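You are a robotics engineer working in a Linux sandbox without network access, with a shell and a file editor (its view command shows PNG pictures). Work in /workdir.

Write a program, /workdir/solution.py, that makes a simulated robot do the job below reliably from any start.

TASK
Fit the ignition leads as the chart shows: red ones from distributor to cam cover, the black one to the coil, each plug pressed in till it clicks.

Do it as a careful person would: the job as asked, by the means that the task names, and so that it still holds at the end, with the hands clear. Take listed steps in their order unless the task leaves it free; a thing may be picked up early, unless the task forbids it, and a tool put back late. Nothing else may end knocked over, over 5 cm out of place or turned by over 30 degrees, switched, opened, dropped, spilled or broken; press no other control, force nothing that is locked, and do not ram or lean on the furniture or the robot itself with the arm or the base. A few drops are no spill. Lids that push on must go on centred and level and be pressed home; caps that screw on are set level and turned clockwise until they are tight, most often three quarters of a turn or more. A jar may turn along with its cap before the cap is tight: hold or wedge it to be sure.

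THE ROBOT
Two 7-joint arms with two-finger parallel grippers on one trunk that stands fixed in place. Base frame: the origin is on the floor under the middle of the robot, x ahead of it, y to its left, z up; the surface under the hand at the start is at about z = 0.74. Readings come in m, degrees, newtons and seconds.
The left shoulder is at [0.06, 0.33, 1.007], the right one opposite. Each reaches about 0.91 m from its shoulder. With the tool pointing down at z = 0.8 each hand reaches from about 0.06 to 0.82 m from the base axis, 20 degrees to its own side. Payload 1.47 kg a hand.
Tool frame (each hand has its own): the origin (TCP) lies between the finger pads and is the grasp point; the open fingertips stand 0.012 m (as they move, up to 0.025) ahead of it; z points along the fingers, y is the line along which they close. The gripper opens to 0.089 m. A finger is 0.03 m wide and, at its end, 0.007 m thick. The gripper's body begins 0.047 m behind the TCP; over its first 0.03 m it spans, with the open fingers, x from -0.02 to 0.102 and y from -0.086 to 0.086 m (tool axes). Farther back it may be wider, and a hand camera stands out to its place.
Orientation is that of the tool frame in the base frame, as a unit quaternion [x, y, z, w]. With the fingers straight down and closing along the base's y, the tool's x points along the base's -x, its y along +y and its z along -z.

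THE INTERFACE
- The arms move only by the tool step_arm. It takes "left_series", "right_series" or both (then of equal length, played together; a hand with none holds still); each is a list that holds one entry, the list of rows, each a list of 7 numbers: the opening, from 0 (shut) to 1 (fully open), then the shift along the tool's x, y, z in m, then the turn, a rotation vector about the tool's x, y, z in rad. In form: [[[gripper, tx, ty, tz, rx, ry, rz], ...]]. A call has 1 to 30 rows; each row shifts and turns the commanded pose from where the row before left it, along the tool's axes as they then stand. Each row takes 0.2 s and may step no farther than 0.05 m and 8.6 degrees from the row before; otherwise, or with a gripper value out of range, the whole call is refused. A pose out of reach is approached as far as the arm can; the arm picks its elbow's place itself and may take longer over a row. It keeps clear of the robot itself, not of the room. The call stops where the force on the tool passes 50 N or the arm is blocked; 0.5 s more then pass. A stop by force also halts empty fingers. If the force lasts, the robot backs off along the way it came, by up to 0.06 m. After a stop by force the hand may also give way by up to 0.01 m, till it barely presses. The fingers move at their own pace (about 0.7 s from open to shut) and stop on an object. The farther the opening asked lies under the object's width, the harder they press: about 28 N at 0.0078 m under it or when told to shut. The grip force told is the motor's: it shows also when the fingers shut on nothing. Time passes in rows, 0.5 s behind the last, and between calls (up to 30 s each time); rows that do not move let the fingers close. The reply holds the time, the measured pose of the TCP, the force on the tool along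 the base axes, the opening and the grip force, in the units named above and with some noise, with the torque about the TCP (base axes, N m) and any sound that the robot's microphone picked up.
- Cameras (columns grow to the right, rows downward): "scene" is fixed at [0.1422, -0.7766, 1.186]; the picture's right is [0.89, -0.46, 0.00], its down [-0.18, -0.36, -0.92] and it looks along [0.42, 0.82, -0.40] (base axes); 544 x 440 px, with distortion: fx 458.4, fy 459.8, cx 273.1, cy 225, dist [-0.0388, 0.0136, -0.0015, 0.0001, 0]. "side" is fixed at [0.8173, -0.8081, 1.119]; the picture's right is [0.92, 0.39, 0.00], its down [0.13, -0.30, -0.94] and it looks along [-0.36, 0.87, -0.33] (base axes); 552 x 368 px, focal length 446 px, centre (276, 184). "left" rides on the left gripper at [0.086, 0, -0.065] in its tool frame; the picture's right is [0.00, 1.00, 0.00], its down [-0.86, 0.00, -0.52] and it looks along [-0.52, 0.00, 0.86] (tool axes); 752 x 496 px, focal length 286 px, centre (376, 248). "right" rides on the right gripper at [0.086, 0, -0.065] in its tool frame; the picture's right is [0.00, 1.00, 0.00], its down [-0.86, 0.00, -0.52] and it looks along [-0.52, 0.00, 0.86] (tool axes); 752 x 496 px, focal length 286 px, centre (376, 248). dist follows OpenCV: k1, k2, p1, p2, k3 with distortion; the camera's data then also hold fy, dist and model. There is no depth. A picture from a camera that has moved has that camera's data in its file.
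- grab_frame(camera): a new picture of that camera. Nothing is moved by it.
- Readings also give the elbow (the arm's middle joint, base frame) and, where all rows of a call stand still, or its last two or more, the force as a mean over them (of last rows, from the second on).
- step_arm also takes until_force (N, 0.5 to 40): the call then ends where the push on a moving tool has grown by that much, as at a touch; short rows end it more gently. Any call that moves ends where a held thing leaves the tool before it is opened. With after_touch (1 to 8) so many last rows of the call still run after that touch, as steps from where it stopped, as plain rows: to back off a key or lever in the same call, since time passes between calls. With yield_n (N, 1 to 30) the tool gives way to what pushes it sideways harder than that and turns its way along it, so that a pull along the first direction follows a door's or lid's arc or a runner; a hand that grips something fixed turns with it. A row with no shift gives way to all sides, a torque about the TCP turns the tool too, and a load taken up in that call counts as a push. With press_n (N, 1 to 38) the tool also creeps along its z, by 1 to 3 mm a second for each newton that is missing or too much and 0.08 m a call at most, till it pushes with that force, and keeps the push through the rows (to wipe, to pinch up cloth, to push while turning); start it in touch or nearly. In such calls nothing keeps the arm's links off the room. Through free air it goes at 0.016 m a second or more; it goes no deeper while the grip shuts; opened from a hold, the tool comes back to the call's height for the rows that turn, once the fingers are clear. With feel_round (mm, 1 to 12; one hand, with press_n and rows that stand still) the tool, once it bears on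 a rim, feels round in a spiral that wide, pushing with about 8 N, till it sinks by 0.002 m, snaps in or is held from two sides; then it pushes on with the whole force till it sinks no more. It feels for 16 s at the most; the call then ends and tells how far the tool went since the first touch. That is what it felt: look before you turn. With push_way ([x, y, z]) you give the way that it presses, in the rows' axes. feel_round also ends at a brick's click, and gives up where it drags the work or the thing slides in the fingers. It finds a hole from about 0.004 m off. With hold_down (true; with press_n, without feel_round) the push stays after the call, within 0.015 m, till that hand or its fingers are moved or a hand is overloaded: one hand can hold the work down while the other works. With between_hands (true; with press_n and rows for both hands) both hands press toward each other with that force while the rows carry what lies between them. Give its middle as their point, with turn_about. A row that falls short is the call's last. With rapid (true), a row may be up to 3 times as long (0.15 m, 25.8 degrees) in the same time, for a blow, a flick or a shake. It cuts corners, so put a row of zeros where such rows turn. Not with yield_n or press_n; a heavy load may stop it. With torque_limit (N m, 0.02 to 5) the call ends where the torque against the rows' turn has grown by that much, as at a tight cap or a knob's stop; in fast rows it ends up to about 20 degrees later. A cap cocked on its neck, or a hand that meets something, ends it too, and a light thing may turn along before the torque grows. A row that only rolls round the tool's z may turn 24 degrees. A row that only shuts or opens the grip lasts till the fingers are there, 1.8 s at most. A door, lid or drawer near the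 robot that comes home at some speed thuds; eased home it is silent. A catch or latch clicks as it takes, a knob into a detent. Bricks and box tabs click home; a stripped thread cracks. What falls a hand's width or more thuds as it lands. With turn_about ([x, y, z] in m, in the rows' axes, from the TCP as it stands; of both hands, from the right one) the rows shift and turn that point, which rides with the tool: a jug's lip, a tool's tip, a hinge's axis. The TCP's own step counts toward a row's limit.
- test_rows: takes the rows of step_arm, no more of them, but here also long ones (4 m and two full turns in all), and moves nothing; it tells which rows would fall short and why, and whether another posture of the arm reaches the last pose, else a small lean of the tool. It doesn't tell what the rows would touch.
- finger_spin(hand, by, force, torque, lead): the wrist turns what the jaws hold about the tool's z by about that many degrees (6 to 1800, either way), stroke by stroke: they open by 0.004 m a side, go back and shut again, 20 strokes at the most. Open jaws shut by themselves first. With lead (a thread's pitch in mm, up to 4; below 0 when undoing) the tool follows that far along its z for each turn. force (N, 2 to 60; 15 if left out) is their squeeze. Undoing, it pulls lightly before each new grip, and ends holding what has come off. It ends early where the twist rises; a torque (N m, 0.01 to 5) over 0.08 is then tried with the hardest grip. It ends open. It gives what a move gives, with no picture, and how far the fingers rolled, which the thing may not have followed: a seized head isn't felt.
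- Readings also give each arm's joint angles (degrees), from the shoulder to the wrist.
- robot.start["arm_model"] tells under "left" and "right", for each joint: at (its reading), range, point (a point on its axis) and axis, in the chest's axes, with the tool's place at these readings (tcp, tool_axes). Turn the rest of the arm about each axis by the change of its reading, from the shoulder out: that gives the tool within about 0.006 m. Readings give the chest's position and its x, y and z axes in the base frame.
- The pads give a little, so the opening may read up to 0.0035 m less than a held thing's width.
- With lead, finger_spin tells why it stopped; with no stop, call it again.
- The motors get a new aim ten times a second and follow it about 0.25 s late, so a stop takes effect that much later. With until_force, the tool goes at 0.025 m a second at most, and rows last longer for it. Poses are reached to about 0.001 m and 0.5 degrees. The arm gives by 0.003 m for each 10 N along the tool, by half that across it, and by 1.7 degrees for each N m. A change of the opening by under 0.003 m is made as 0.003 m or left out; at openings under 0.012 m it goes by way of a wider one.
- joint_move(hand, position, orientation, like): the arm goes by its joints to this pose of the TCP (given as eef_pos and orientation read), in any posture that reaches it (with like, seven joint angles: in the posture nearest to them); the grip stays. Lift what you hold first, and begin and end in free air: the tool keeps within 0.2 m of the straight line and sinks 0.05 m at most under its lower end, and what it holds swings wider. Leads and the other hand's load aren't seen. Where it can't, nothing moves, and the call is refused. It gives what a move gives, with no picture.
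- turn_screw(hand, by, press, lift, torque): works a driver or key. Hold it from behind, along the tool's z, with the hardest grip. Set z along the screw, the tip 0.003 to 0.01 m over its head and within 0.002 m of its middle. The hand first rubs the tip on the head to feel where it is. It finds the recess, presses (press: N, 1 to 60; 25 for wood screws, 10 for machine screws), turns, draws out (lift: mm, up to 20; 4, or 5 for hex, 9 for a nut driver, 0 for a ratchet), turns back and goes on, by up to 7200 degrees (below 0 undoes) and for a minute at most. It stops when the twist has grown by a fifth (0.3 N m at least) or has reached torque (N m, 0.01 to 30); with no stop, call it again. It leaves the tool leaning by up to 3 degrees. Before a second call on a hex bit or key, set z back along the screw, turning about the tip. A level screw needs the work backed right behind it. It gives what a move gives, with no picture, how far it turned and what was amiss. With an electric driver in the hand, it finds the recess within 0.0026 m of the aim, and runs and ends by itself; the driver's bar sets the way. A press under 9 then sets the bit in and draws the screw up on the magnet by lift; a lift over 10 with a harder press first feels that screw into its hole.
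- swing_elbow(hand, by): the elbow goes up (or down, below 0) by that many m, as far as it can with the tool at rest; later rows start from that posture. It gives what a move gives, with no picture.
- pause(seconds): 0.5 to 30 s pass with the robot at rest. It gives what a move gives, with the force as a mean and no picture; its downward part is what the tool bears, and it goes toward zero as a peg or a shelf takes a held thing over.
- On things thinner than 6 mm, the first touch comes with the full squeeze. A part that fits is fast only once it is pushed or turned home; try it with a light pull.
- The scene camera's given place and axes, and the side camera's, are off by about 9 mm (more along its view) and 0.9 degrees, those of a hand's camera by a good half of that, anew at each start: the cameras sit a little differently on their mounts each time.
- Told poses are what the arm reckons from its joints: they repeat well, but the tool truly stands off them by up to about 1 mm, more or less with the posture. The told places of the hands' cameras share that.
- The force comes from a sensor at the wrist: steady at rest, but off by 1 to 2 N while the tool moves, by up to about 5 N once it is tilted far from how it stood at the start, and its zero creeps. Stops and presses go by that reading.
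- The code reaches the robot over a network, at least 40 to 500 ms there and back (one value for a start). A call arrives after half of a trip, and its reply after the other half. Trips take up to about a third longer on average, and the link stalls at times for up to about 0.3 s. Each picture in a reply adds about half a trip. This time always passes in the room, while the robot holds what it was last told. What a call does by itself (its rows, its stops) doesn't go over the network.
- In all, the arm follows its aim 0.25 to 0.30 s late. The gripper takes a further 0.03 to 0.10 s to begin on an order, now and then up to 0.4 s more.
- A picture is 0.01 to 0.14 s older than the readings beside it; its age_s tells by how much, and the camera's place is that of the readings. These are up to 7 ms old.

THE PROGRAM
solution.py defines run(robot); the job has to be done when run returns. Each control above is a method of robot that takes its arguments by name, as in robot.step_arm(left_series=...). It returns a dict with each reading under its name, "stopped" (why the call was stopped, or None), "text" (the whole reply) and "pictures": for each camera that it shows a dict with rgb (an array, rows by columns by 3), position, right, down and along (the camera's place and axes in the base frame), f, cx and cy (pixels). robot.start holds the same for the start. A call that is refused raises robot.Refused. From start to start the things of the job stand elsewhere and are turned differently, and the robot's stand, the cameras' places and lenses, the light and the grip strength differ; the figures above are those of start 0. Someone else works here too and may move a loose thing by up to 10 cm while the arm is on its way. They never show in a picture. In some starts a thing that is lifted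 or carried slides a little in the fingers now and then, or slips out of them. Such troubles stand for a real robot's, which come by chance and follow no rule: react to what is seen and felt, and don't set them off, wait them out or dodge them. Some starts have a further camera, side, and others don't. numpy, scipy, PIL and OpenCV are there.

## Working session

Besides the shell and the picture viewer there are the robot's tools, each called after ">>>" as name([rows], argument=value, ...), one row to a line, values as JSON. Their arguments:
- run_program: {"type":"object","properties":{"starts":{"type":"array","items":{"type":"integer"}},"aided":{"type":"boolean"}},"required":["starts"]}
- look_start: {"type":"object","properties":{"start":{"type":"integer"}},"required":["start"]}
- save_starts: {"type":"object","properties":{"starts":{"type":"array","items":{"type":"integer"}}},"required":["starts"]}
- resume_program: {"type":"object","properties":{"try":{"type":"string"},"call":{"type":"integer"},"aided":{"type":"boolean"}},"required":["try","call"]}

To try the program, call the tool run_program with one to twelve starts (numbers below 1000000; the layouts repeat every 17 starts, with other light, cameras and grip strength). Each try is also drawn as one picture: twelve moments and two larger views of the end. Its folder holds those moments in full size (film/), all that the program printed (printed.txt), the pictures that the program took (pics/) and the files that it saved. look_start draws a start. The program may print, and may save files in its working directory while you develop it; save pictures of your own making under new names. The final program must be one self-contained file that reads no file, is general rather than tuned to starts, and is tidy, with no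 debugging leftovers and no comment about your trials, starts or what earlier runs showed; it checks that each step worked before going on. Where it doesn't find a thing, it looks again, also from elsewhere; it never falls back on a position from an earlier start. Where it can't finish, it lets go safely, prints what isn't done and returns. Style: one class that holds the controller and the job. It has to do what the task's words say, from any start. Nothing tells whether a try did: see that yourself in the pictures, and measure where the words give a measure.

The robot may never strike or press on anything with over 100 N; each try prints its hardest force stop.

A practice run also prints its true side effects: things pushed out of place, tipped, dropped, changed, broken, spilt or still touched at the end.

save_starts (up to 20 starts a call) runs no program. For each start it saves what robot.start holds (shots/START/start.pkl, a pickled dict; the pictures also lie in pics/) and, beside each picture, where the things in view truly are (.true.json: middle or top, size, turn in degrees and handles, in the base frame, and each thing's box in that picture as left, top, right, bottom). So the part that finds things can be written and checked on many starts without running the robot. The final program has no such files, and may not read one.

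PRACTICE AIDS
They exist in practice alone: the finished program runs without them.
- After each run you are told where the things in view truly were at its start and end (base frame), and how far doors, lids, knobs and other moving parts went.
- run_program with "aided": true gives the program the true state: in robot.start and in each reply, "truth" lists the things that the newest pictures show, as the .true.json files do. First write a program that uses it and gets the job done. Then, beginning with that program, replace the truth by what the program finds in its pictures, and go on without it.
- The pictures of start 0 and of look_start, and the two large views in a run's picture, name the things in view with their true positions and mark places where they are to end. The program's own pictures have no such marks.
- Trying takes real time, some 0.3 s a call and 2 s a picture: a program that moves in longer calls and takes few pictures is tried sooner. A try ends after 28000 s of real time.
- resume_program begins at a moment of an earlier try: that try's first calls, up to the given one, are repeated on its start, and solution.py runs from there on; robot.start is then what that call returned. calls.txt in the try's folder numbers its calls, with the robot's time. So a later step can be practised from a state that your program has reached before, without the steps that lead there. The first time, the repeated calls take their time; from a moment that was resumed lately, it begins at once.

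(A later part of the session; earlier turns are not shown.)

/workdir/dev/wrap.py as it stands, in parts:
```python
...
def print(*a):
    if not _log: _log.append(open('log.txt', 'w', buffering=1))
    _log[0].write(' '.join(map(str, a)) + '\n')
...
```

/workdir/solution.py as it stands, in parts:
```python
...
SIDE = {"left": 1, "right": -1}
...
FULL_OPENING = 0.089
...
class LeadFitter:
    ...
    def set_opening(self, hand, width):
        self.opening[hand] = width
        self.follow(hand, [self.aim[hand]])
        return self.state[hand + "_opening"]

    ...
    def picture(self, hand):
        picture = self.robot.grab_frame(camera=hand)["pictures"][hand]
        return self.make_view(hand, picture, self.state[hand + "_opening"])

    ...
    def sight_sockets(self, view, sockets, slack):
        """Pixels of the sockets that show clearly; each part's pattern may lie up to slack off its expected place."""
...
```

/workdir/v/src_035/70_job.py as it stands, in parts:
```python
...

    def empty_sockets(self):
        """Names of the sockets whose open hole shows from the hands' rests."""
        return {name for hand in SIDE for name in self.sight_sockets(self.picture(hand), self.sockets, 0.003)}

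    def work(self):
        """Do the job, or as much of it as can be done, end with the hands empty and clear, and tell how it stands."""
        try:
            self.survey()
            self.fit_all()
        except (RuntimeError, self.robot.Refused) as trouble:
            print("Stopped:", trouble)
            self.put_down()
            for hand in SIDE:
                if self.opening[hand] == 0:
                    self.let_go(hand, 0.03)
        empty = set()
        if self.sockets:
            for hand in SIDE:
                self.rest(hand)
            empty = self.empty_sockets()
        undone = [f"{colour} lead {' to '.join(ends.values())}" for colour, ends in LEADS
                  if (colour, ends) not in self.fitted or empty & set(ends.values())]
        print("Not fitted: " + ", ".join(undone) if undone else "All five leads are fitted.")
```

>>> run_program(starts=[2040,2041,2042,2043,2044,2045,2046,2047,2048,2049,2050,2051])

```text
start 2040: the program ran to its end; ended at 1166 s after 887 calls; force stops 0; side effects: none; picture: runs/035_start2040/film.png
truly, at the start (base frame, m): red ignition lead middle [0.649, -0.08, 0.755]; red plug middle [0.743, 0.207, 0.749], turned 164.0 degrees; red plug middle [0.575, -0.374, 0.748], turned -12.0 degrees; red ignition lead middle [0.547, 0.122, 0.744]; red plug middle [0.521, 0.424, 0.748], turned -2.0 degrees; red plug middle [0.572, -0.18, 0.748], turned 2.0 degrees; red ignition lead middle [0.532, 0.038, 0.744]; red plug middle [0.5, 0.339, 0.748], turned -141.0 degrees; red plug middle [0.562, -0.263, 0.748], turned -2.0 degrees; red ignition lead middle [0.634, 0.027, 0.744]; red plug middle [0.641, 0.329, 0.748], turned 175.0 degrees; red plug middle [0.632, -0.277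, 0.748], turned 0.0 degrees; black ignition lead middle [0.705, -0.1, 0.744]; black plug middle [0.688, 0.072, 0.748], turned -174.0 degrees; black plug middle [0.724, -0.272, 0.748], turned 4.0 degrees
truly, at the end (base frame, m): red ignition lead middle [0.428, 0.024, 1.003]; red plug middle [0.428, 0.131, 0.851], turned -164.0 degrees; red plug middle [0.442, -0.083, 0.851], turned -12.0 degrees; red ignition lead middle [0.406, 0.104, 0.98]; red plug middle [0.428, 0.29, 0.851], turned -164.0 degrees; red plug middle [0.398, -0.083, 0.851], turned -17.0 degrees; red ignition lead middle [0.432, -0.042, 1.004]; red plug middle [0.428, 0.05, 0.851], turned -164.0 degrees; red plug middle [0.442, -0.127, 0.851], turned -19.0 degrees; red ignition lead middle [0.406, 0.042, 0.989]; red plug middle [0.428, 0.21, 0.851], turned -164.0 degrees; red plug middle [0.398, -0.126, 0.851], turned -16.0 degrees; black ignition lead middle [0.415, -0.174, 0.941]; black plug middle [0.42, -0.105, 0.851], turned -151.0 degrees; black plug middle [0.42, -0.245, 0.851], turned -43.0 degrees
All five leads are fitted.

start 2041: the program ran to its end; ended at 1040 s after 867 calls; force stops 0; side effects: none; picture: runs/035_start2041/film.png
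truly, at the start (base frame, m): red ignition lead middle [0.471, -0.025, 0.748]; red plug middle [0.469, 0.276, 0.748], turned 1.0 degrees; red plug middle [0.483, -0.328, 0.748], turned -175.0 degrees; red ignition lead middle [0.472, 0.099, 0.748]; red plug middle [0.528, 0.395, 0.748], turned 166.0 degrees; red plug middle [0.436, -0.202, 0.748], turned -10.0 degrees; red ignition lead middle [0.547, -0.045, 0.744]; red plug middle [0.562, 0.258, 0.748], turned -158.0 degrees; red plug middle [0.531, -0.348, 0.748], turned -10.0 degrees; red ignition lead middle [0.654, 0.031, 0.745]; red plug middle [0.653, 0.334, 0.748], turned 0.0 degrees; red plug middle [0.644, -0.272, 0.748], turned 176.0 degrees; black ignition lead middle [0.616, -0.05, 0.744]; black plug middle [0.628, 0.123, 0.748], turned -166.0 degrees; black plug middle [0.605, -0.223, 0.748], turned -159.0 degrees; ignition chart middle [0.747, -0.017, 0.904], turned -94.0 degrees
truly, at the end (base frame, m): red ignition lead middle [0.378, -0.035, 1.006]; red plug middle [0.377, 0.05, 0.851], turned -163.0 degrees; red plug middle [0.391, -0.127, 0.851], turned -18.0 degrees; red ignition lead middle [0.372, 0.027, 1.003]; red plug middle [0.378, 0.13, 0.851], turned -165.0 degrees; red plug middle [0.391, -0.083, 0.851], turned -13.0 degrees; red ignition lead middle [0.352, 0.041, 0.988]; red plug middle [0.377, 0.21, 0.851], turned -170.0 degrees; red plug middle [0.348, -0.127, 0.851], turned -16.0 degrees; red ignition lead middle [0.353, 0.104, 0.981]; red plug middle [0.378, 0.29, 0.851], turned -164.0 degrees; red plug middle [0.348, -0.083, 0.851], turned -24.0 degrees; black ignition lead middle [0.364, -0.173, 0.941]; black plug middle [0.369, -0.105, 0.851], turned -161.0 degrees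; black plug middle [0.37, -0.245, 0.851], turned -45.0 degrees; ignition chart middle [0.747, -0.017, 0.904], turned -94.0 degrees
All five leads are fitted.

start 2042: the program ran to its end; ended at 1263 s after 1051 calls; force stops 0; side effects: none; picture: runs/035_start2042/film.png
truly, at the start (base frame, m): red ignition lead middle [0.634, -0.002, 0.749]; red plug middle [0.78, 0.258, 0.753], turned -104.0 degrees; red plug middle [0.576, -0.29, 0.748], turned -174.0 degrees; red ignition lead middle [0.55, 0.135, 0.744]; red plug middle [0.555, 0.436, 0.748], turned -173.0 degrees; red plug middle [0.521, -0.166, 0.748], turned 177.0 degrees; red ignition lead middle [0.738, -0.083, 0.749]; red plug middle [0.735, 0.215, 0.749], turned 6.0 degrees; red plug middle [0.809, -0.375, 0.749], turned -142.0 degrees; red ignition lead middle [0.694, 0.143, 0.744]; red plug middle [0.711, 0.442, 0.748], turned -174.0 degrees; red plug middle [0.663, -0.157, 0.748], turned -179.0 degrees; black ignition lead middle [0.76, -0.033, 0.745]; black plug middle [0.725, 0.136, 0.748], turned -168.0 degrees; black plug middle [0.799, -0.202, 0.748], turned 10.0 degrees
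truly, at the end (base frame, m): red ignition lead middle [0.483, 0.017, 1.006]; red plug middle [0.478, 0.1, 0.851], turned -168.0 degrees; red plug middle [0.492, -0.077, 0.851], turned -11.0 degrees; red ignition lead middle [0.437, 0.153, 0.98]; red plug middle [0.478, 0.34, 0.851], turned -164.0 degrees; red plug middle [0.448, -0.033, 0.851], turned -19.0 degrees; red ignition lead middle [0.441, 0.102, 0.978]; red plug middle [0.477, 0.26, 0.851], turned 14.0 degrees; red plug middle [0.448, -0.077, 0.851], turned 166.0 degrees; red ignition lead middle [0.481, 0.078, 1.002]; red plug middle [0.478, 0.18, 0.851], turned 11.0 degrees; red plug middle [0.492, -0.033, 0.851], turned 167.0 degrees; black ignition lead middle [0.467, -0.124, 0.941]; black plug middle [0.47, -0.055, 0.851], turned -151.0 degrees; black plug middle [0.47, -0.195, 0.851], turned -44.0 degrees; ignition chart middle [0.899, 0.104, 0.904], turned -78.0 degrees
All five leads are fitted.

start 2043: the program ran to its end; ended at 1296 s after 800 calls; force stops 0; side effects: none; picture: runs/035_start2043/film.png
truly, at the start (base frame, m): red ignition lead middle [0.517, -0.016, 0.747]; red plug middle [0.63, 0.254, 0.759], turned 38.0 degrees; red plug middle [0.517, -0.311, 0.748], turned -166.0 degrees; red ignition lead middle [0.641, -0.048, 0.748]; red plug middle [0.657, 0.254, 0.749], turned -14.0 degrees; red plug middle [0.602, -0.348, 0.748], turned 173.0 degrees; red ignition lead middle [0.529, 0.109, 0.744]; red plug middle [0.536, 0.41, 0.748], turned -7.0 degrees; red plug middle [0.501, -0.192, 0.748], turned -13.0 degrees; red ignition lead middle [0.636, -0.013, 0.744]; red plug middle [0.631, 0.29, 0.748], turned 176.0 degrees; red plug middle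 [0.67, -0.313, 0.748], turned 7.0 degrees; black ignition lead middle [0.684, -0.013, 0.744]; black plug middle [0.679, 0.159, 0.748], turned -19.0 degrees; black plug middle [0.708, -0.184, 0.748], turned -158.0 degrees
truly, at the end (base frame, m): red ignition lead middle [0.436, -0.034, 1.006]; red plug middle [0.428, 0.05, 0.851], turned -168.0 degrees; red plug middle [0.442, -0.127, 0.851], turned -7.0 degrees; red ignition lead middle [0.415, 0.04, 0.989]; red plug middle [0.428, 0.21, 0.851], turned 14.0 degrees; red plug middle [0.398, -0.127, 0.851], turned 167.0 degrees; red ignition lead middle [0.43, 0.018, 1.002]; red plug middle [0.442, -0.083, 0.851], turned -18.0 degrees; red ignition lead middle [0.407, 0.103, 0.981]; red plug middle [0.428, 0.29, 0.851], turned -164.0 degrees; red plug middle [0.398, -0.083, 0.851], turned -19.0 degrees; black ignition lead middle [0.418, -0.174, 0.941]; black plug middle [0.42, -0.105, 0.851], turned -151.0 degrees; black plug middle [0.42, -0.245, 0.851], turned -45.0 degrees; ignition chart middle [0.803, -0.04, 0.904], turned -85.0 degrees
All five leads are fitted.

start 2044: the program ran to its end; ended at 1364 s after 853 calls; force stops 0; side effects: none; picture: runs/035_start2044/film.png
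truly, at the start (base frame, m): red ignition lead middle [0.512, 0.058, 0.744]; red plug middle [0.503, 0.361, 0.748], turned -2.0 degrees; red plug middle [0.521, -0.245, 0.748], turned -1.0 degrees; red ignition lead middle [0.556, 0.089, 0.744]; red plug middle [0.538, 0.391, 0.748], turned -4.0 degrees; red plug middle [0.572, -0.214, 0.748], turned 0.0 degrees; red ignition lead middle [0.633, -0.027, 0.746]; red plug middle [0.752, 0.247, 0.748], turned 155.0 degrees; red plug middle [0.575, -0.323, 0.748], turned -8.0 degrees; red ignition lead middle [0.676, 0.051, 0.744]; red plug middle [0.639, 0.35, 0.748], turned -167.0 degrees; red plug middle [0.702, -0.25, 0.748], turned -173.0 degrees; black ignition lead middle [0.735, -0.108, 0.748]; black plug middle [0.695, 0.06, 0.748], turned -167.0 degrees; black plug middle [0.792, -0.271, 0.748], turned 20.0 degrees
truly, at the end (base frame, m): red ignition lead middle [0.43, -0.034, 1.006]; red plug middle [0.428, 0.05, 0.851], turned -165.0 degrees; red plug middle [0.442, -0.127, 0.851], turned -13.0 degrees; red ignition lead middle [0.407, 0.043, 0.988]; red plug middle [0.428, 0.21, 0.851], turned -166.0 degrees; red plug middle [0.398, -0.127, 0.851], turned -15.0 degrees; red ignition lead middle [0.424, 0.02, 1.002]; red plug middle [0.428, 0.131, 0.851], turned -165.0 degrees; red plug middle [0.442, -0.083, 0.851], turned -19.0 degrees; red ignition lead middle [0.406, 0.103, 0.981]; red plug middle [0.428, 0.29, 0.851], turned -165.0 degrees; red plug middle [0.398, -0.083, 0.851], turned -19.0 degrees; black ignition lead middle [0.417, -0.174, 0.941]; black plug middle [0.42, -0.105, 0.851], turned -149.0 degrees; black plug middle [0.42, -0.245, 0.851], turned -46.0 degrees; ignition chart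 middle [0.824, 0.011, 0.904], turned -100.0 degrees
All five leads are fitted.

start 2045: the program ran to its end; ended at 1430 s after 919 calls; force stops 0; side effects: none; picture: runs/035_start2045/film.png
truly, at the start (base frame, m): red ignition lead middle [0.563, 0.075, 0.744]; red plug middle [0.556, 0.378, 0.748], turned -2.0 degrees; red plug middle [0.57, -0.228, 0.748], turned -1.0 degrees; red ignition lead middle [0.657, -0.069, 0.748]; red plug middle [0.698, 0.229, 0.748], turned 171.0 degrees; red plug middle [0.61, -0.368, 0.748], turned 175.0 degrees; red ignition lead middle [0.671, -0.036, 0.744]; red plug middle [0.628, 0.263, 0.748], turned 0.0 degrees; red plug middle [0.727, -0.334, 0.748], turned 6.0 degrees; red ignition lead middle [0.686, 0.115, 0.747]; red plug middle [0.684, 0.414, 0.748], turned 11.0 degrees; red plug middle [0.656, -0.185, 0.748], turned -175.0 degrees; black ignition lead middle [0.739, -0.072, 0.744]; black plug middle [0.714, 0.099, 0.748], turned -146.0 degrees; black plug middle [0.765, -0.243, 0.748], turned -156.0 degrees
truly, at the end (base frame, m): red ignition lead middle [0.487, -0.033, 1.006]; red plug middle [0.478, 0.05, 0.851], turned -164.0 degrees; red plug middle [0.491, -0.127, 0.851], turned -13.0 degrees; red ignition lead middle [0.481, 0.027, 1.001]; red plug middle [0.492, -0.083, 0.851], turned -5.0 degrees; red ignition lead middle [0.456, 0.103, 0.98]; red plug middle [0.478, 0.29, 0.851], turned -165.0 degrees; red plug middle [0.448, -0.083, 0.851], turned -26.0 degrees; red ignition lead middle [0.458, 0.04, 0.989]; red plug middle [0.478, 0.21, 0.851], turned -164.0 degrees; red plug middle [0.448, -0.127, 0.851], turned -26.0 degrees; black ignition lead middle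 [0.465, -0.174, 0.941]; black plug middle [0.47, -0.105, 0.851], turned -153.0 degrees; black plug middle [0.47, -0.245, 0.851], turned -44.0 degrees; ignition chart middle [0.857, 0.102, 0.904], turned -84.0 degrees
All five leads are fitted.

start 2046: the program ran to its end; ended at 1424 s after 1025 calls; force stops 0; side effects: none; picture: runs/035_start2046/film.png
truly, at the start (base frame, m): red ignition lead middle [0.54, -0.087, 0.746]; red plug middle [0.561, 0.213, 0.748], turned -177.0 degrees; red plug middle [0.486, -0.384, 0.748], turned -14.0 degrees; red ignition lead middle [0.555, 0.016, 0.749]; red plug middle [0.549, 0.317, 0.748], turned -6.0 degrees; red plug middle [0.546, -0.285, 0.748], turned -6.0 degrees; red ignition lead middle [0.571, 0.134, 0.751]; red plug middle [0.591, 0.435, 0.748], turned -5.0 degrees; red plug middle [0.585, -0.166, 0.749], turned -166.0 degrees; red ignition lead middle [0.783, -0.042, 0.745]; red plug middle [0.814, 0.259, 0.748], turned -7.0 degrees; red plug middle [0.753, -0.344, 0.748], turned 175.0 degrees; black ignition lead middle [0.722, -0.09, 0.744]; black plug middle [0.753, 0.08, 0.748], turned 180.0 degrees; black plug middle [0.691, -0.261, 0.748], turned -165.0 degrees
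truly, at the end (base frame, m): red ignition lead middle [0.48, -0.033, 1.006]; red plug middle [0.478, 0.05, 0.851], turned -166.0 degrees; red plug middle [0.491, -0.127, 0.851], turned -8.0 degrees; red ignition lead middle [0.474, 0.024, 1.001]; red plug middle [0.478, 0.131, 0.851], turned -165.0 degrees; red plug middle [0.492, -0.083, 0.851], turned -16.0 degrees; red ignition lead middle [0.46, 0.045, 0.989]; red plug middle [0.478, 0.21, 0.851], turned 15.0 degrees; red plug middle [0.448, -0.126, 0.851], turned 169.0 degrees; red ignition lead middle [0.455, 0.103, 0.981]; red plug middle [0.478, 0.29, 0.851], turned -163.0 degrees; red plug middle [0.448, -0.083, 0.852], turned -23.0 degrees; black ignition lead middle [0.467, -0.174, 0.941]; black plug middle [0.47, -0.105, 0.851], turned -150.0 degrees; black plug middle [0.47, -0.245, 0.851], turned -44.0 degrees
All five leads are fitted.

start 2047: the program ran to its end; ended at 1050 s after 825 calls; force stops 0; side effects: none; picture: runs/035_start2047/film.png
truly, at the start (base frame, m): red ignition lead middle [0.554, -0.047, 0.744]; red plug middle [0.517, 0.254, 0.748], turned 5.0 degrees; red plug middle [0.583, -0.348, 0.748], turned -173.0 degrees; red ignition lead middle [0.494, 0.115, 0.744]; red plug middle [0.491, 0.418, 0.748], turned -7.0 degrees; red plug middle [0.496, -0.188, 0.748], turned -3.0 degrees; red ignition lead middle [0.6, 0.031, 0.744]; red plug middle [0.59, 0.333, 0.748], turned -179.0 degrees; red plug middle [0.652, -0.265, 0.748], turned -161.0 degrees; red ignition lead middle [0.551, 0.056, 0.746]; red plug middle [0.549, 0.359, 0.748], turned -180.0 degrees; red plug middle [0.545, -0.247, 0.748], turned -3.0 degrees; black ignition lead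 middle [0.683, -0.064, 0.744]; black plug middle [0.676, 0.109, 0.748], turned -167.0 degrees; black plug middle [0.691, -0.237, 0.748], turned -152.0 degrees
truly, at the end (base frame, m): red ignition lead middle [0.427, 0.026, 1.003]; red plug middle [0.428, 0.13, 0.851], turned -165.0 degrees; red plug middle [0.442, -0.084, 0.851], turned -16.0 degrees; red ignition lead middle [0.43, -0.036, 1.004]; red plug middle [0.427, 0.05, 0.851], turned -176.0 degrees; red plug middle [0.441, -0.127, 0.851], turned -14.0 degrees; red ignition lead middle [0.404, 0.102, 0.981]; red plug middle [0.428, 0.29, 0.851], turned -151.0 degrees; red plug middle [0.398, -0.083, 0.852], turned -19.0 degrees; red ignition lead middle [0.405, 0.04, 0.989]; red plug middle [0.428, 0.21, 0.851], turned -164.0 degrees; red plug middle [0.398, -0.127, 0.851], turned -17.0 degrees; black ignition lead middle [0.414, -0.173, 0.941]; black plug middle [0.42, -0.105, 0.851], turned -158.0 degrees; black plug middle [0.42, -0.245, 0.851], turned -46.0 degrees; ignition chart middle [0.786, 0.037, 0.904], turned -90.0 degrees
All five leads are fitted.

start 2048: the program ran to its end; ended at 1134 s after 879 calls; force stops 0; side effects: none; picture: runs/035_start2048/film.png
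truly, at the start (base frame, m): red ignition lead middle [0.432, -0.013, 0.744]; red plug middle [0.447, 0.289, 0.748], turned -6.0 degrees; red plug middle [0.416, -0.316, 0.748], turned -5.0 degrees; red ignition lead middle [0.472, 0.102, 0.744]; red plug middle [0.48, 0.405, 0.748], turned -8.0 degrees; red plug middle [0.462, -0.201, 0.748], turned -5.0 degrees; red ignition lead middle [0.507, -0.009, 0.744]; red plug middle [0.488, 0.293, 0.748], turned -152.0 degrees; red plug middle [0.524, -0.312, 0.748], turned -4.0 degrees; red ignition lead middle [0.602, -0.045, 0.746]; red plug middle [0.597, 0.256, 0.748], turned -172.0 degrees; red plug middle [0.59, -0.348, 0.748], turned 0.0 degrees; black ignition lead middle [0.591, -0.053, 0.744]; black plug middle [0.545, 0.113, 0.748], turned -135.0 degrees; black plug middle [0.64, -0.22, 0.748], turned -134.0 degrees; ignition chart middle [0.778, -0.082, 0.904], turned -106.0 degrees
truly, at the end (base frame, m): red ignition lead middle [0.333, -0.033, 1.006]; red plug middle [0.328, 0.05, 0.851], turned -163.0 degrees; red plug middle [0.341, -0.127, 0.851], turned -19.0 degrees; red ignition lead middle [0.327, 0.025, 1.002]; red plug middle [0.328, 0.13, 0.851], turned -163.0 degrees; red plug middle [0.342, -0.083, 0.851], turned -19.0 degrees; red ignition lead middle [0.305, 0.042, 0.988]; red plug middle [0.328, 0.21, 0.851], turned -165.0 degrees; red plug middle [0.298, -0.127, 0.851], turned -20.0 degrees; red ignition lead middle [0.307, 0.104, 0.981]; red plug middle [0.328, 0.29, 0.851], turned -163.0 degrees; red plug middle [0.298, -0.083, 0.851], turned -24.0 degrees; black ignition lead middle [0.317, -0.173, 0.941]; black plug middle [0.32, -0.105, 0.851], turned -149.0 degrees; black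 plug middle [0.32, -0.245, 0.851], turned -49.0 degrees
All five leads are fitted.

start 2049: the program ran to its end; ended at 1102 s after 798 calls; force stops 0; side effects: none; picture: runs/035_start2049/film.png
truly, at the start (base frame, m): red ignition lead middle [0.558, -0.031, 0.744]; red plug middle [0.545, 0.269, 0.748], turned -168.0 degrees; red plug middle [0.524, -0.331, 0.748], turned 167.0 degrees; red ignition lead middle [0.603, 0.166, 0.744]; red plug middle [0.588, 0.468, 0.748], turned -4.0 degrees; red plug middle [0.616, -0.137, 0.748], turned -1.0 degrees; red ignition lead middle [0.711, -0.021, 0.744]; red plug middle [0.746, 0.28, 0.748], turned -163.0 degrees; red plug middle [0.676, -0.322, 0.748], turned -14.0 degrees; red ignition lead middle [0.667, 0.151, 0.744]; red plug middle [0.662, 0.454, 0.748], turned -169.0 degrees; red plug middle [0.671, -0.152, 0.748], turned -136.0 degrees; black ignition lead middle [0.746, -0.098, 0.744]; black plug middle [0.761, 0.074, 0.748], turned -175.0 degrees; black plug middle [0.733, -0.271, 0.748], turned -159.0 degrees
truly, at the end (base frame, m): red ignition lead middle [0.481, 0.017, 1.006]; red plug middle [0.478, 0.1, 0.851], turned -165.0 degrees; red plug middle [0.491, -0.077, 0.851], turned -14.0 degrees; red ignition lead middle [0.476, 0.073, 1.002]; red plug middle [0.478, 0.18, 0.851], turned -165.0 degrees; red plug middle [0.492, -0.033, 0.851], turned -15.0 degrees; red ignition lead middle [0.456, 0.091, 0.988]; red plug middle [0.478, 0.26, 0.851], turned -166.0 degrees; red plug middle [0.448, -0.077, 0.851], turned -17.0 degrees; red ignition lead middle [0.456, 0.153, 0.981]; red plug middle [0.478, 0.34, 0.851], turned -166.0 degrees; red plug middle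 [0.448, -0.033, 0.851], turned -20.0 degrees; black ignition lead middle [0.467, -0.124, 0.941]; black plug middle [0.47, -0.055, 0.851], turned -148.0 degrees; black plug middle [0.47, -0.195, 0.851], turned -46.0 degrees
All five leads are fitted.

start 2050: the program ran to its end; ended at 1070 s after 861 calls; force stops 0; side effects: none; picture: runs/035_start2050/film.png
truly, at the start (base frame, m): red ignition lead middle [0.398, 0.098, 0.744]; red plug middle [0.404, 0.401, 0.748], turned -5.0 degrees; red plug middle [0.392, -0.205, 0.748], turned -4.0 degrees; red ignition lead middle [0.469, 0.065, 0.744]; red plug middle [0.468, 0.368, 0.748], turned -6.0 degrees; red plug middle [0.469, -0.238, 0.748], turned -3.0 degrees; red ignition lead middle [0.547, 0.038, 0.744]; red plug middle [0.565, 0.341, 0.748], turned -178.0 degrees; red plug middle [0.527, -0.264, 0.748], turned -11.0 degrees; red ignition lead middle [0.611, 0.061, 0.744]; red plug middle [0.606, 0.363, 0.748], turned -1.0 degrees; red plug middle [0.609, -0.242, 0.748], turned -179.0 degrees; black ignition lead middle [0.579, -0.043, 0.744]; black plug middle [0.571, 0.13, 0.748], turned -172.0 degrees; black plug middle [0.571, -0.215, 0.748], turned -23.0 degrees; ignition chart middle [0.773, 0.076, 0.904], turned -100.0 degrees
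truly, at the end (base frame, m): red ignition lead middle [0.325, 0.127, 1.004]; red plug middle [0.328, 0.23, 0.851], turned -164.0 degrees; red plug middle [0.342, 0.017, 0.851], turned -14.0 degrees; red ignition lead middle [0.331, 0.064, 1.004]; red plug middle [0.328, 0.15, 0.851], turned -164.0 degrees; red plug middle [0.342, -0.027, 0.851], turned -15.0 degrees; red ignition lead middle [0.304, 0.141, 0.988]; red plug middle [0.328, 0.31, 0.851], turned -163.0 degrees; red plug middle [0.298, -0.027, 0.851], turned -21.0 degrees; red ignition lead middle [0.303, 0.204, 0.981]; red plug middle [0.327, 0.39, 0.851], turned -164.0 degrees; red plug middle [0.297, 0.017, 0.851], turned -26.0 degrees; black ignition lead middle [0.315, -0.075, 0.941]; black plug middle [0.32, -0.005, 0.851], turned -152.0 degrees; black plug middle [0.32, -0.145, 0.851], turned -42.0 degrees
All five leads are fitted.

start 2051: the program ran to its end; ended at 1314 s after 891 calls; force stops 0; side effects: none; picture: runs/035_start2051/film.png
truly, at the start (base frame, m): red ignition lead middle [0.516, 0.024, 0.747]; red plug middle [0.527, 0.324, 0.761], turned 134.0 degrees; red plug middle [0.476, -0.275, 0.748], turned -10.0 degrees; red ignition lead middle [0.53, 0.142, 0.748]; red plug middle [0.501, 0.442, 0.749], turned -167.0 degrees; red plug middle [0.56, -0.159, 0.748], turned 8.0 degrees; red ignition lead middle [0.602, -0.036, 0.745]; red plug middle [0.693, 0.25, 0.75], turned -120.0 degrees; red plug middle [0.553, -0.334, 0.748], turned -13.0 degrees; red ignition lead middle [0.661, 0.108, 0.744]; red plug middle [0.679, 0.41, 0.748], turned -7.0 degrees; red plug middle [0.626, -0.193, 0.748], turned -9.0 degrees; black ignition lead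 middle [0.675, -0.117, 0.744]; black plug middle [0.718, 0.051, 0.748], turned -163.0 degrees; black plug middle [0.632, -0.285, 0.748], turned -174.0 degrees
truly, at the end (base frame, m): red ignition lead middle [0.43, -0.034, 1.006]; red plug middle [0.428, 0.05, 0.851], turned -165.0 degrees; red plug middle [0.442, -0.127, 0.851], turned -8.0 degrees; red ignition lead middle [0.424, 0.024, 1.001]; red plug middle [0.428, 0.13, 0.851], turned -165.0 degrees; red plug middle [0.442, -0.083, 0.851], turned -22.0 degrees; red ignition lead middle [0.403, 0.041, 0.988]; red plug middle [0.428, 0.21, 0.851], turned -164.0 degrees; red plug middle [0.398, -0.127, 0.851], turned -21.0 degrees; red ignition lead middle [0.404, 0.103, 0.981]; red plug middle [0.428, 0.29, 0.851], turned -166.0 degrees; red plug middle [0.398, -0.083, 0.851], turned -20.0 degrees; black ignition lead middle [0.415, -0.174, 0.941]; black plug middle [0.42, -0.105, 0.851], turned -151.0 degrees; black plug middle [0.42, -0.245, 0.851], turned -46.0 degrees
All five leads are fitted.
```

```bash
cd /workdir; python3 - <<'E'
import glob,cv2,numpy as np
ims=[]
for s in (2043,2045,2040):
    p=sorted(glob.glob(f'runs/035_start{s}/pics/*left*.png'), key=lambda p:int(p.split('/')[-1].split('_')[0]))
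    print(s,len(p),p[-1])
    im=cv2.imread(p[-1]); cv2.putText(im,str(s),(10,30),0,1,(0,255,255),2); ims.append(im)
cv2.imwrite('v/a.png',np.vstack([np.hstack(ims[:2]),np.hstack([ims[2],0*ims[2]])]))
E
```

```text
2043 82 runs/035_start2043/pics/861_left.png
2045 88 runs/035_start2045/pics/981_left.png
2040 92 runs/035_start2040/pics/946_left.png
```

View /workdir/v/a.png

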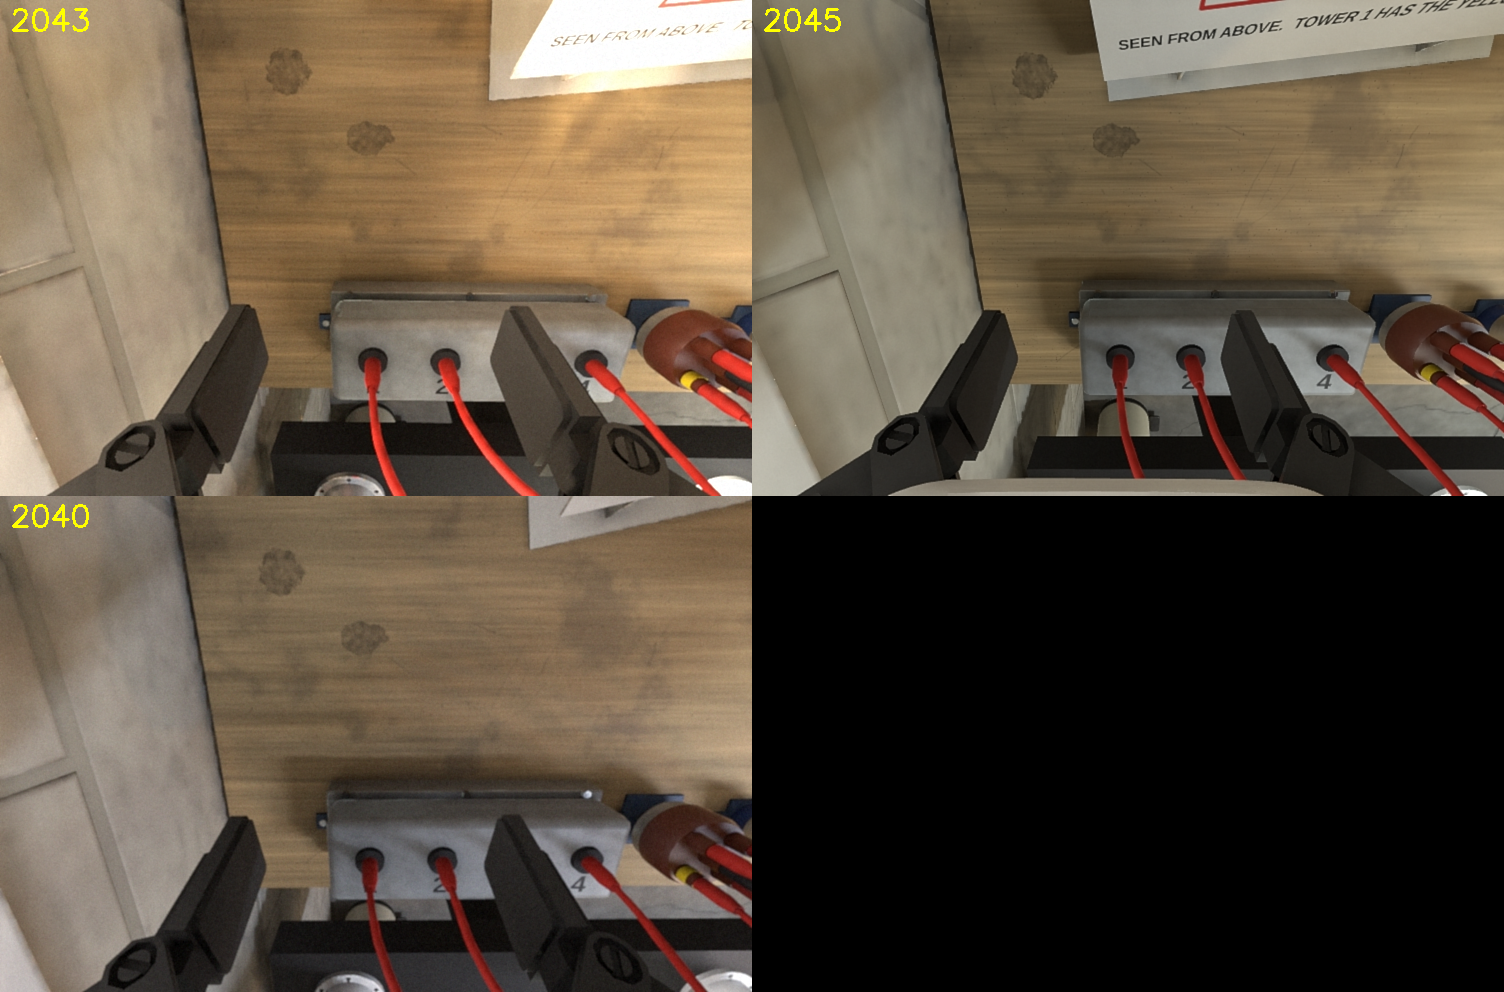

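```bash
cd /workdir; python3 - <<'E'
import glob,cv2,numpy as np
ims=[]
for s in (2043,2045):
    p=sorted(glob.glob(f'runs/035_start{s}/pics/*left*.png'), key=lambda p:int(p.split('/')[-1].split('_')[0]))
    print(s,[x.split('/')[-1] for x in p[-3:]])
    im=cv2.imread(p[-2]); cv2.putText(im,str(s),(10,30),0,1,(0,255,255),2); ims.append(im)
cv2.imwrite('v/a.png',np.hstack(ims))
p='src/70_job.py'; s=open(p).read()
old=s[s.index('    def empty_sockets(self):'):s.index('    def work(self):')]
new='''    def empty_sockets(self):
        """Names of the sockets whose open hole shows from the hands' rests, past narrowed or open fingers."""
        empty = set()
        for hand, opening in itertools.product(SIDE, (0.014, FULL_OPENING)):
            self.set_opening(hand, opening)
            empty.update(self.sight_sockets(self.picture(hand), self.sockets, 0.003))
        return empty

'''
open(p,'w').write(s.replace(old,new))
E
./build.sh; awk 'length>128' solution.py
```

```text
2043 ['779_left.png', '831_left.png', '861_left.png']
2045 ['900_left.png', '953_left.png', '981_left.png']
1512 solution.py
```

View /workdir/v/a.png

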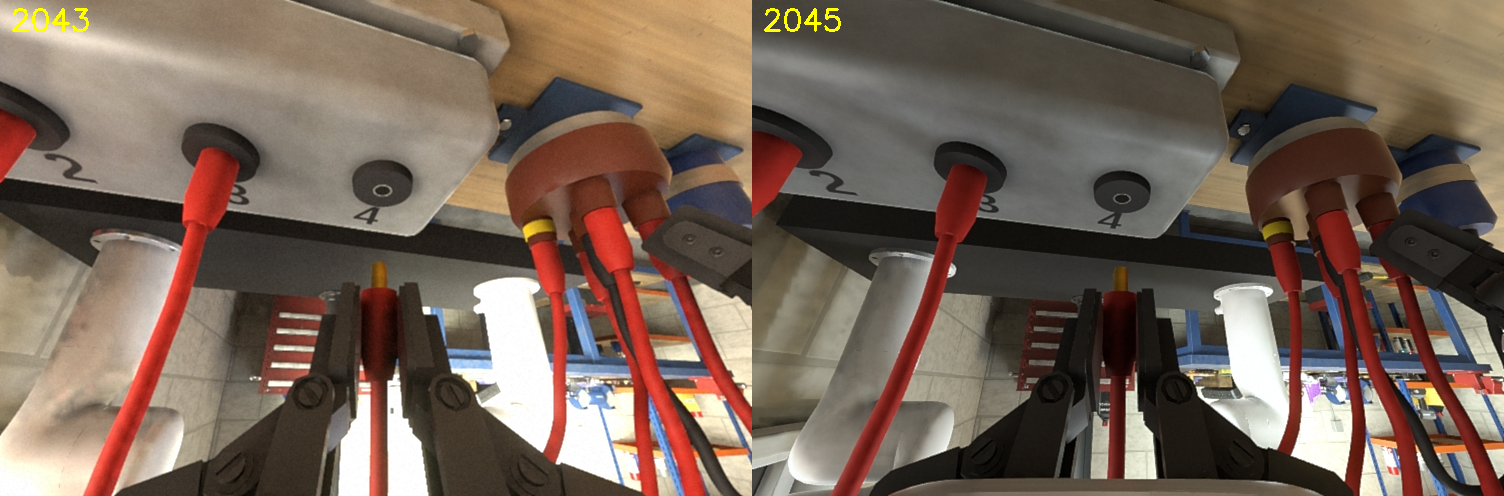

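```bash
cd /workdir; cp solution.py v/final_036.py; cp -r src v/src_036; md5sum solution.py
```

```text
f919fb588ac2818a38a731e00d856053  solution.py
```

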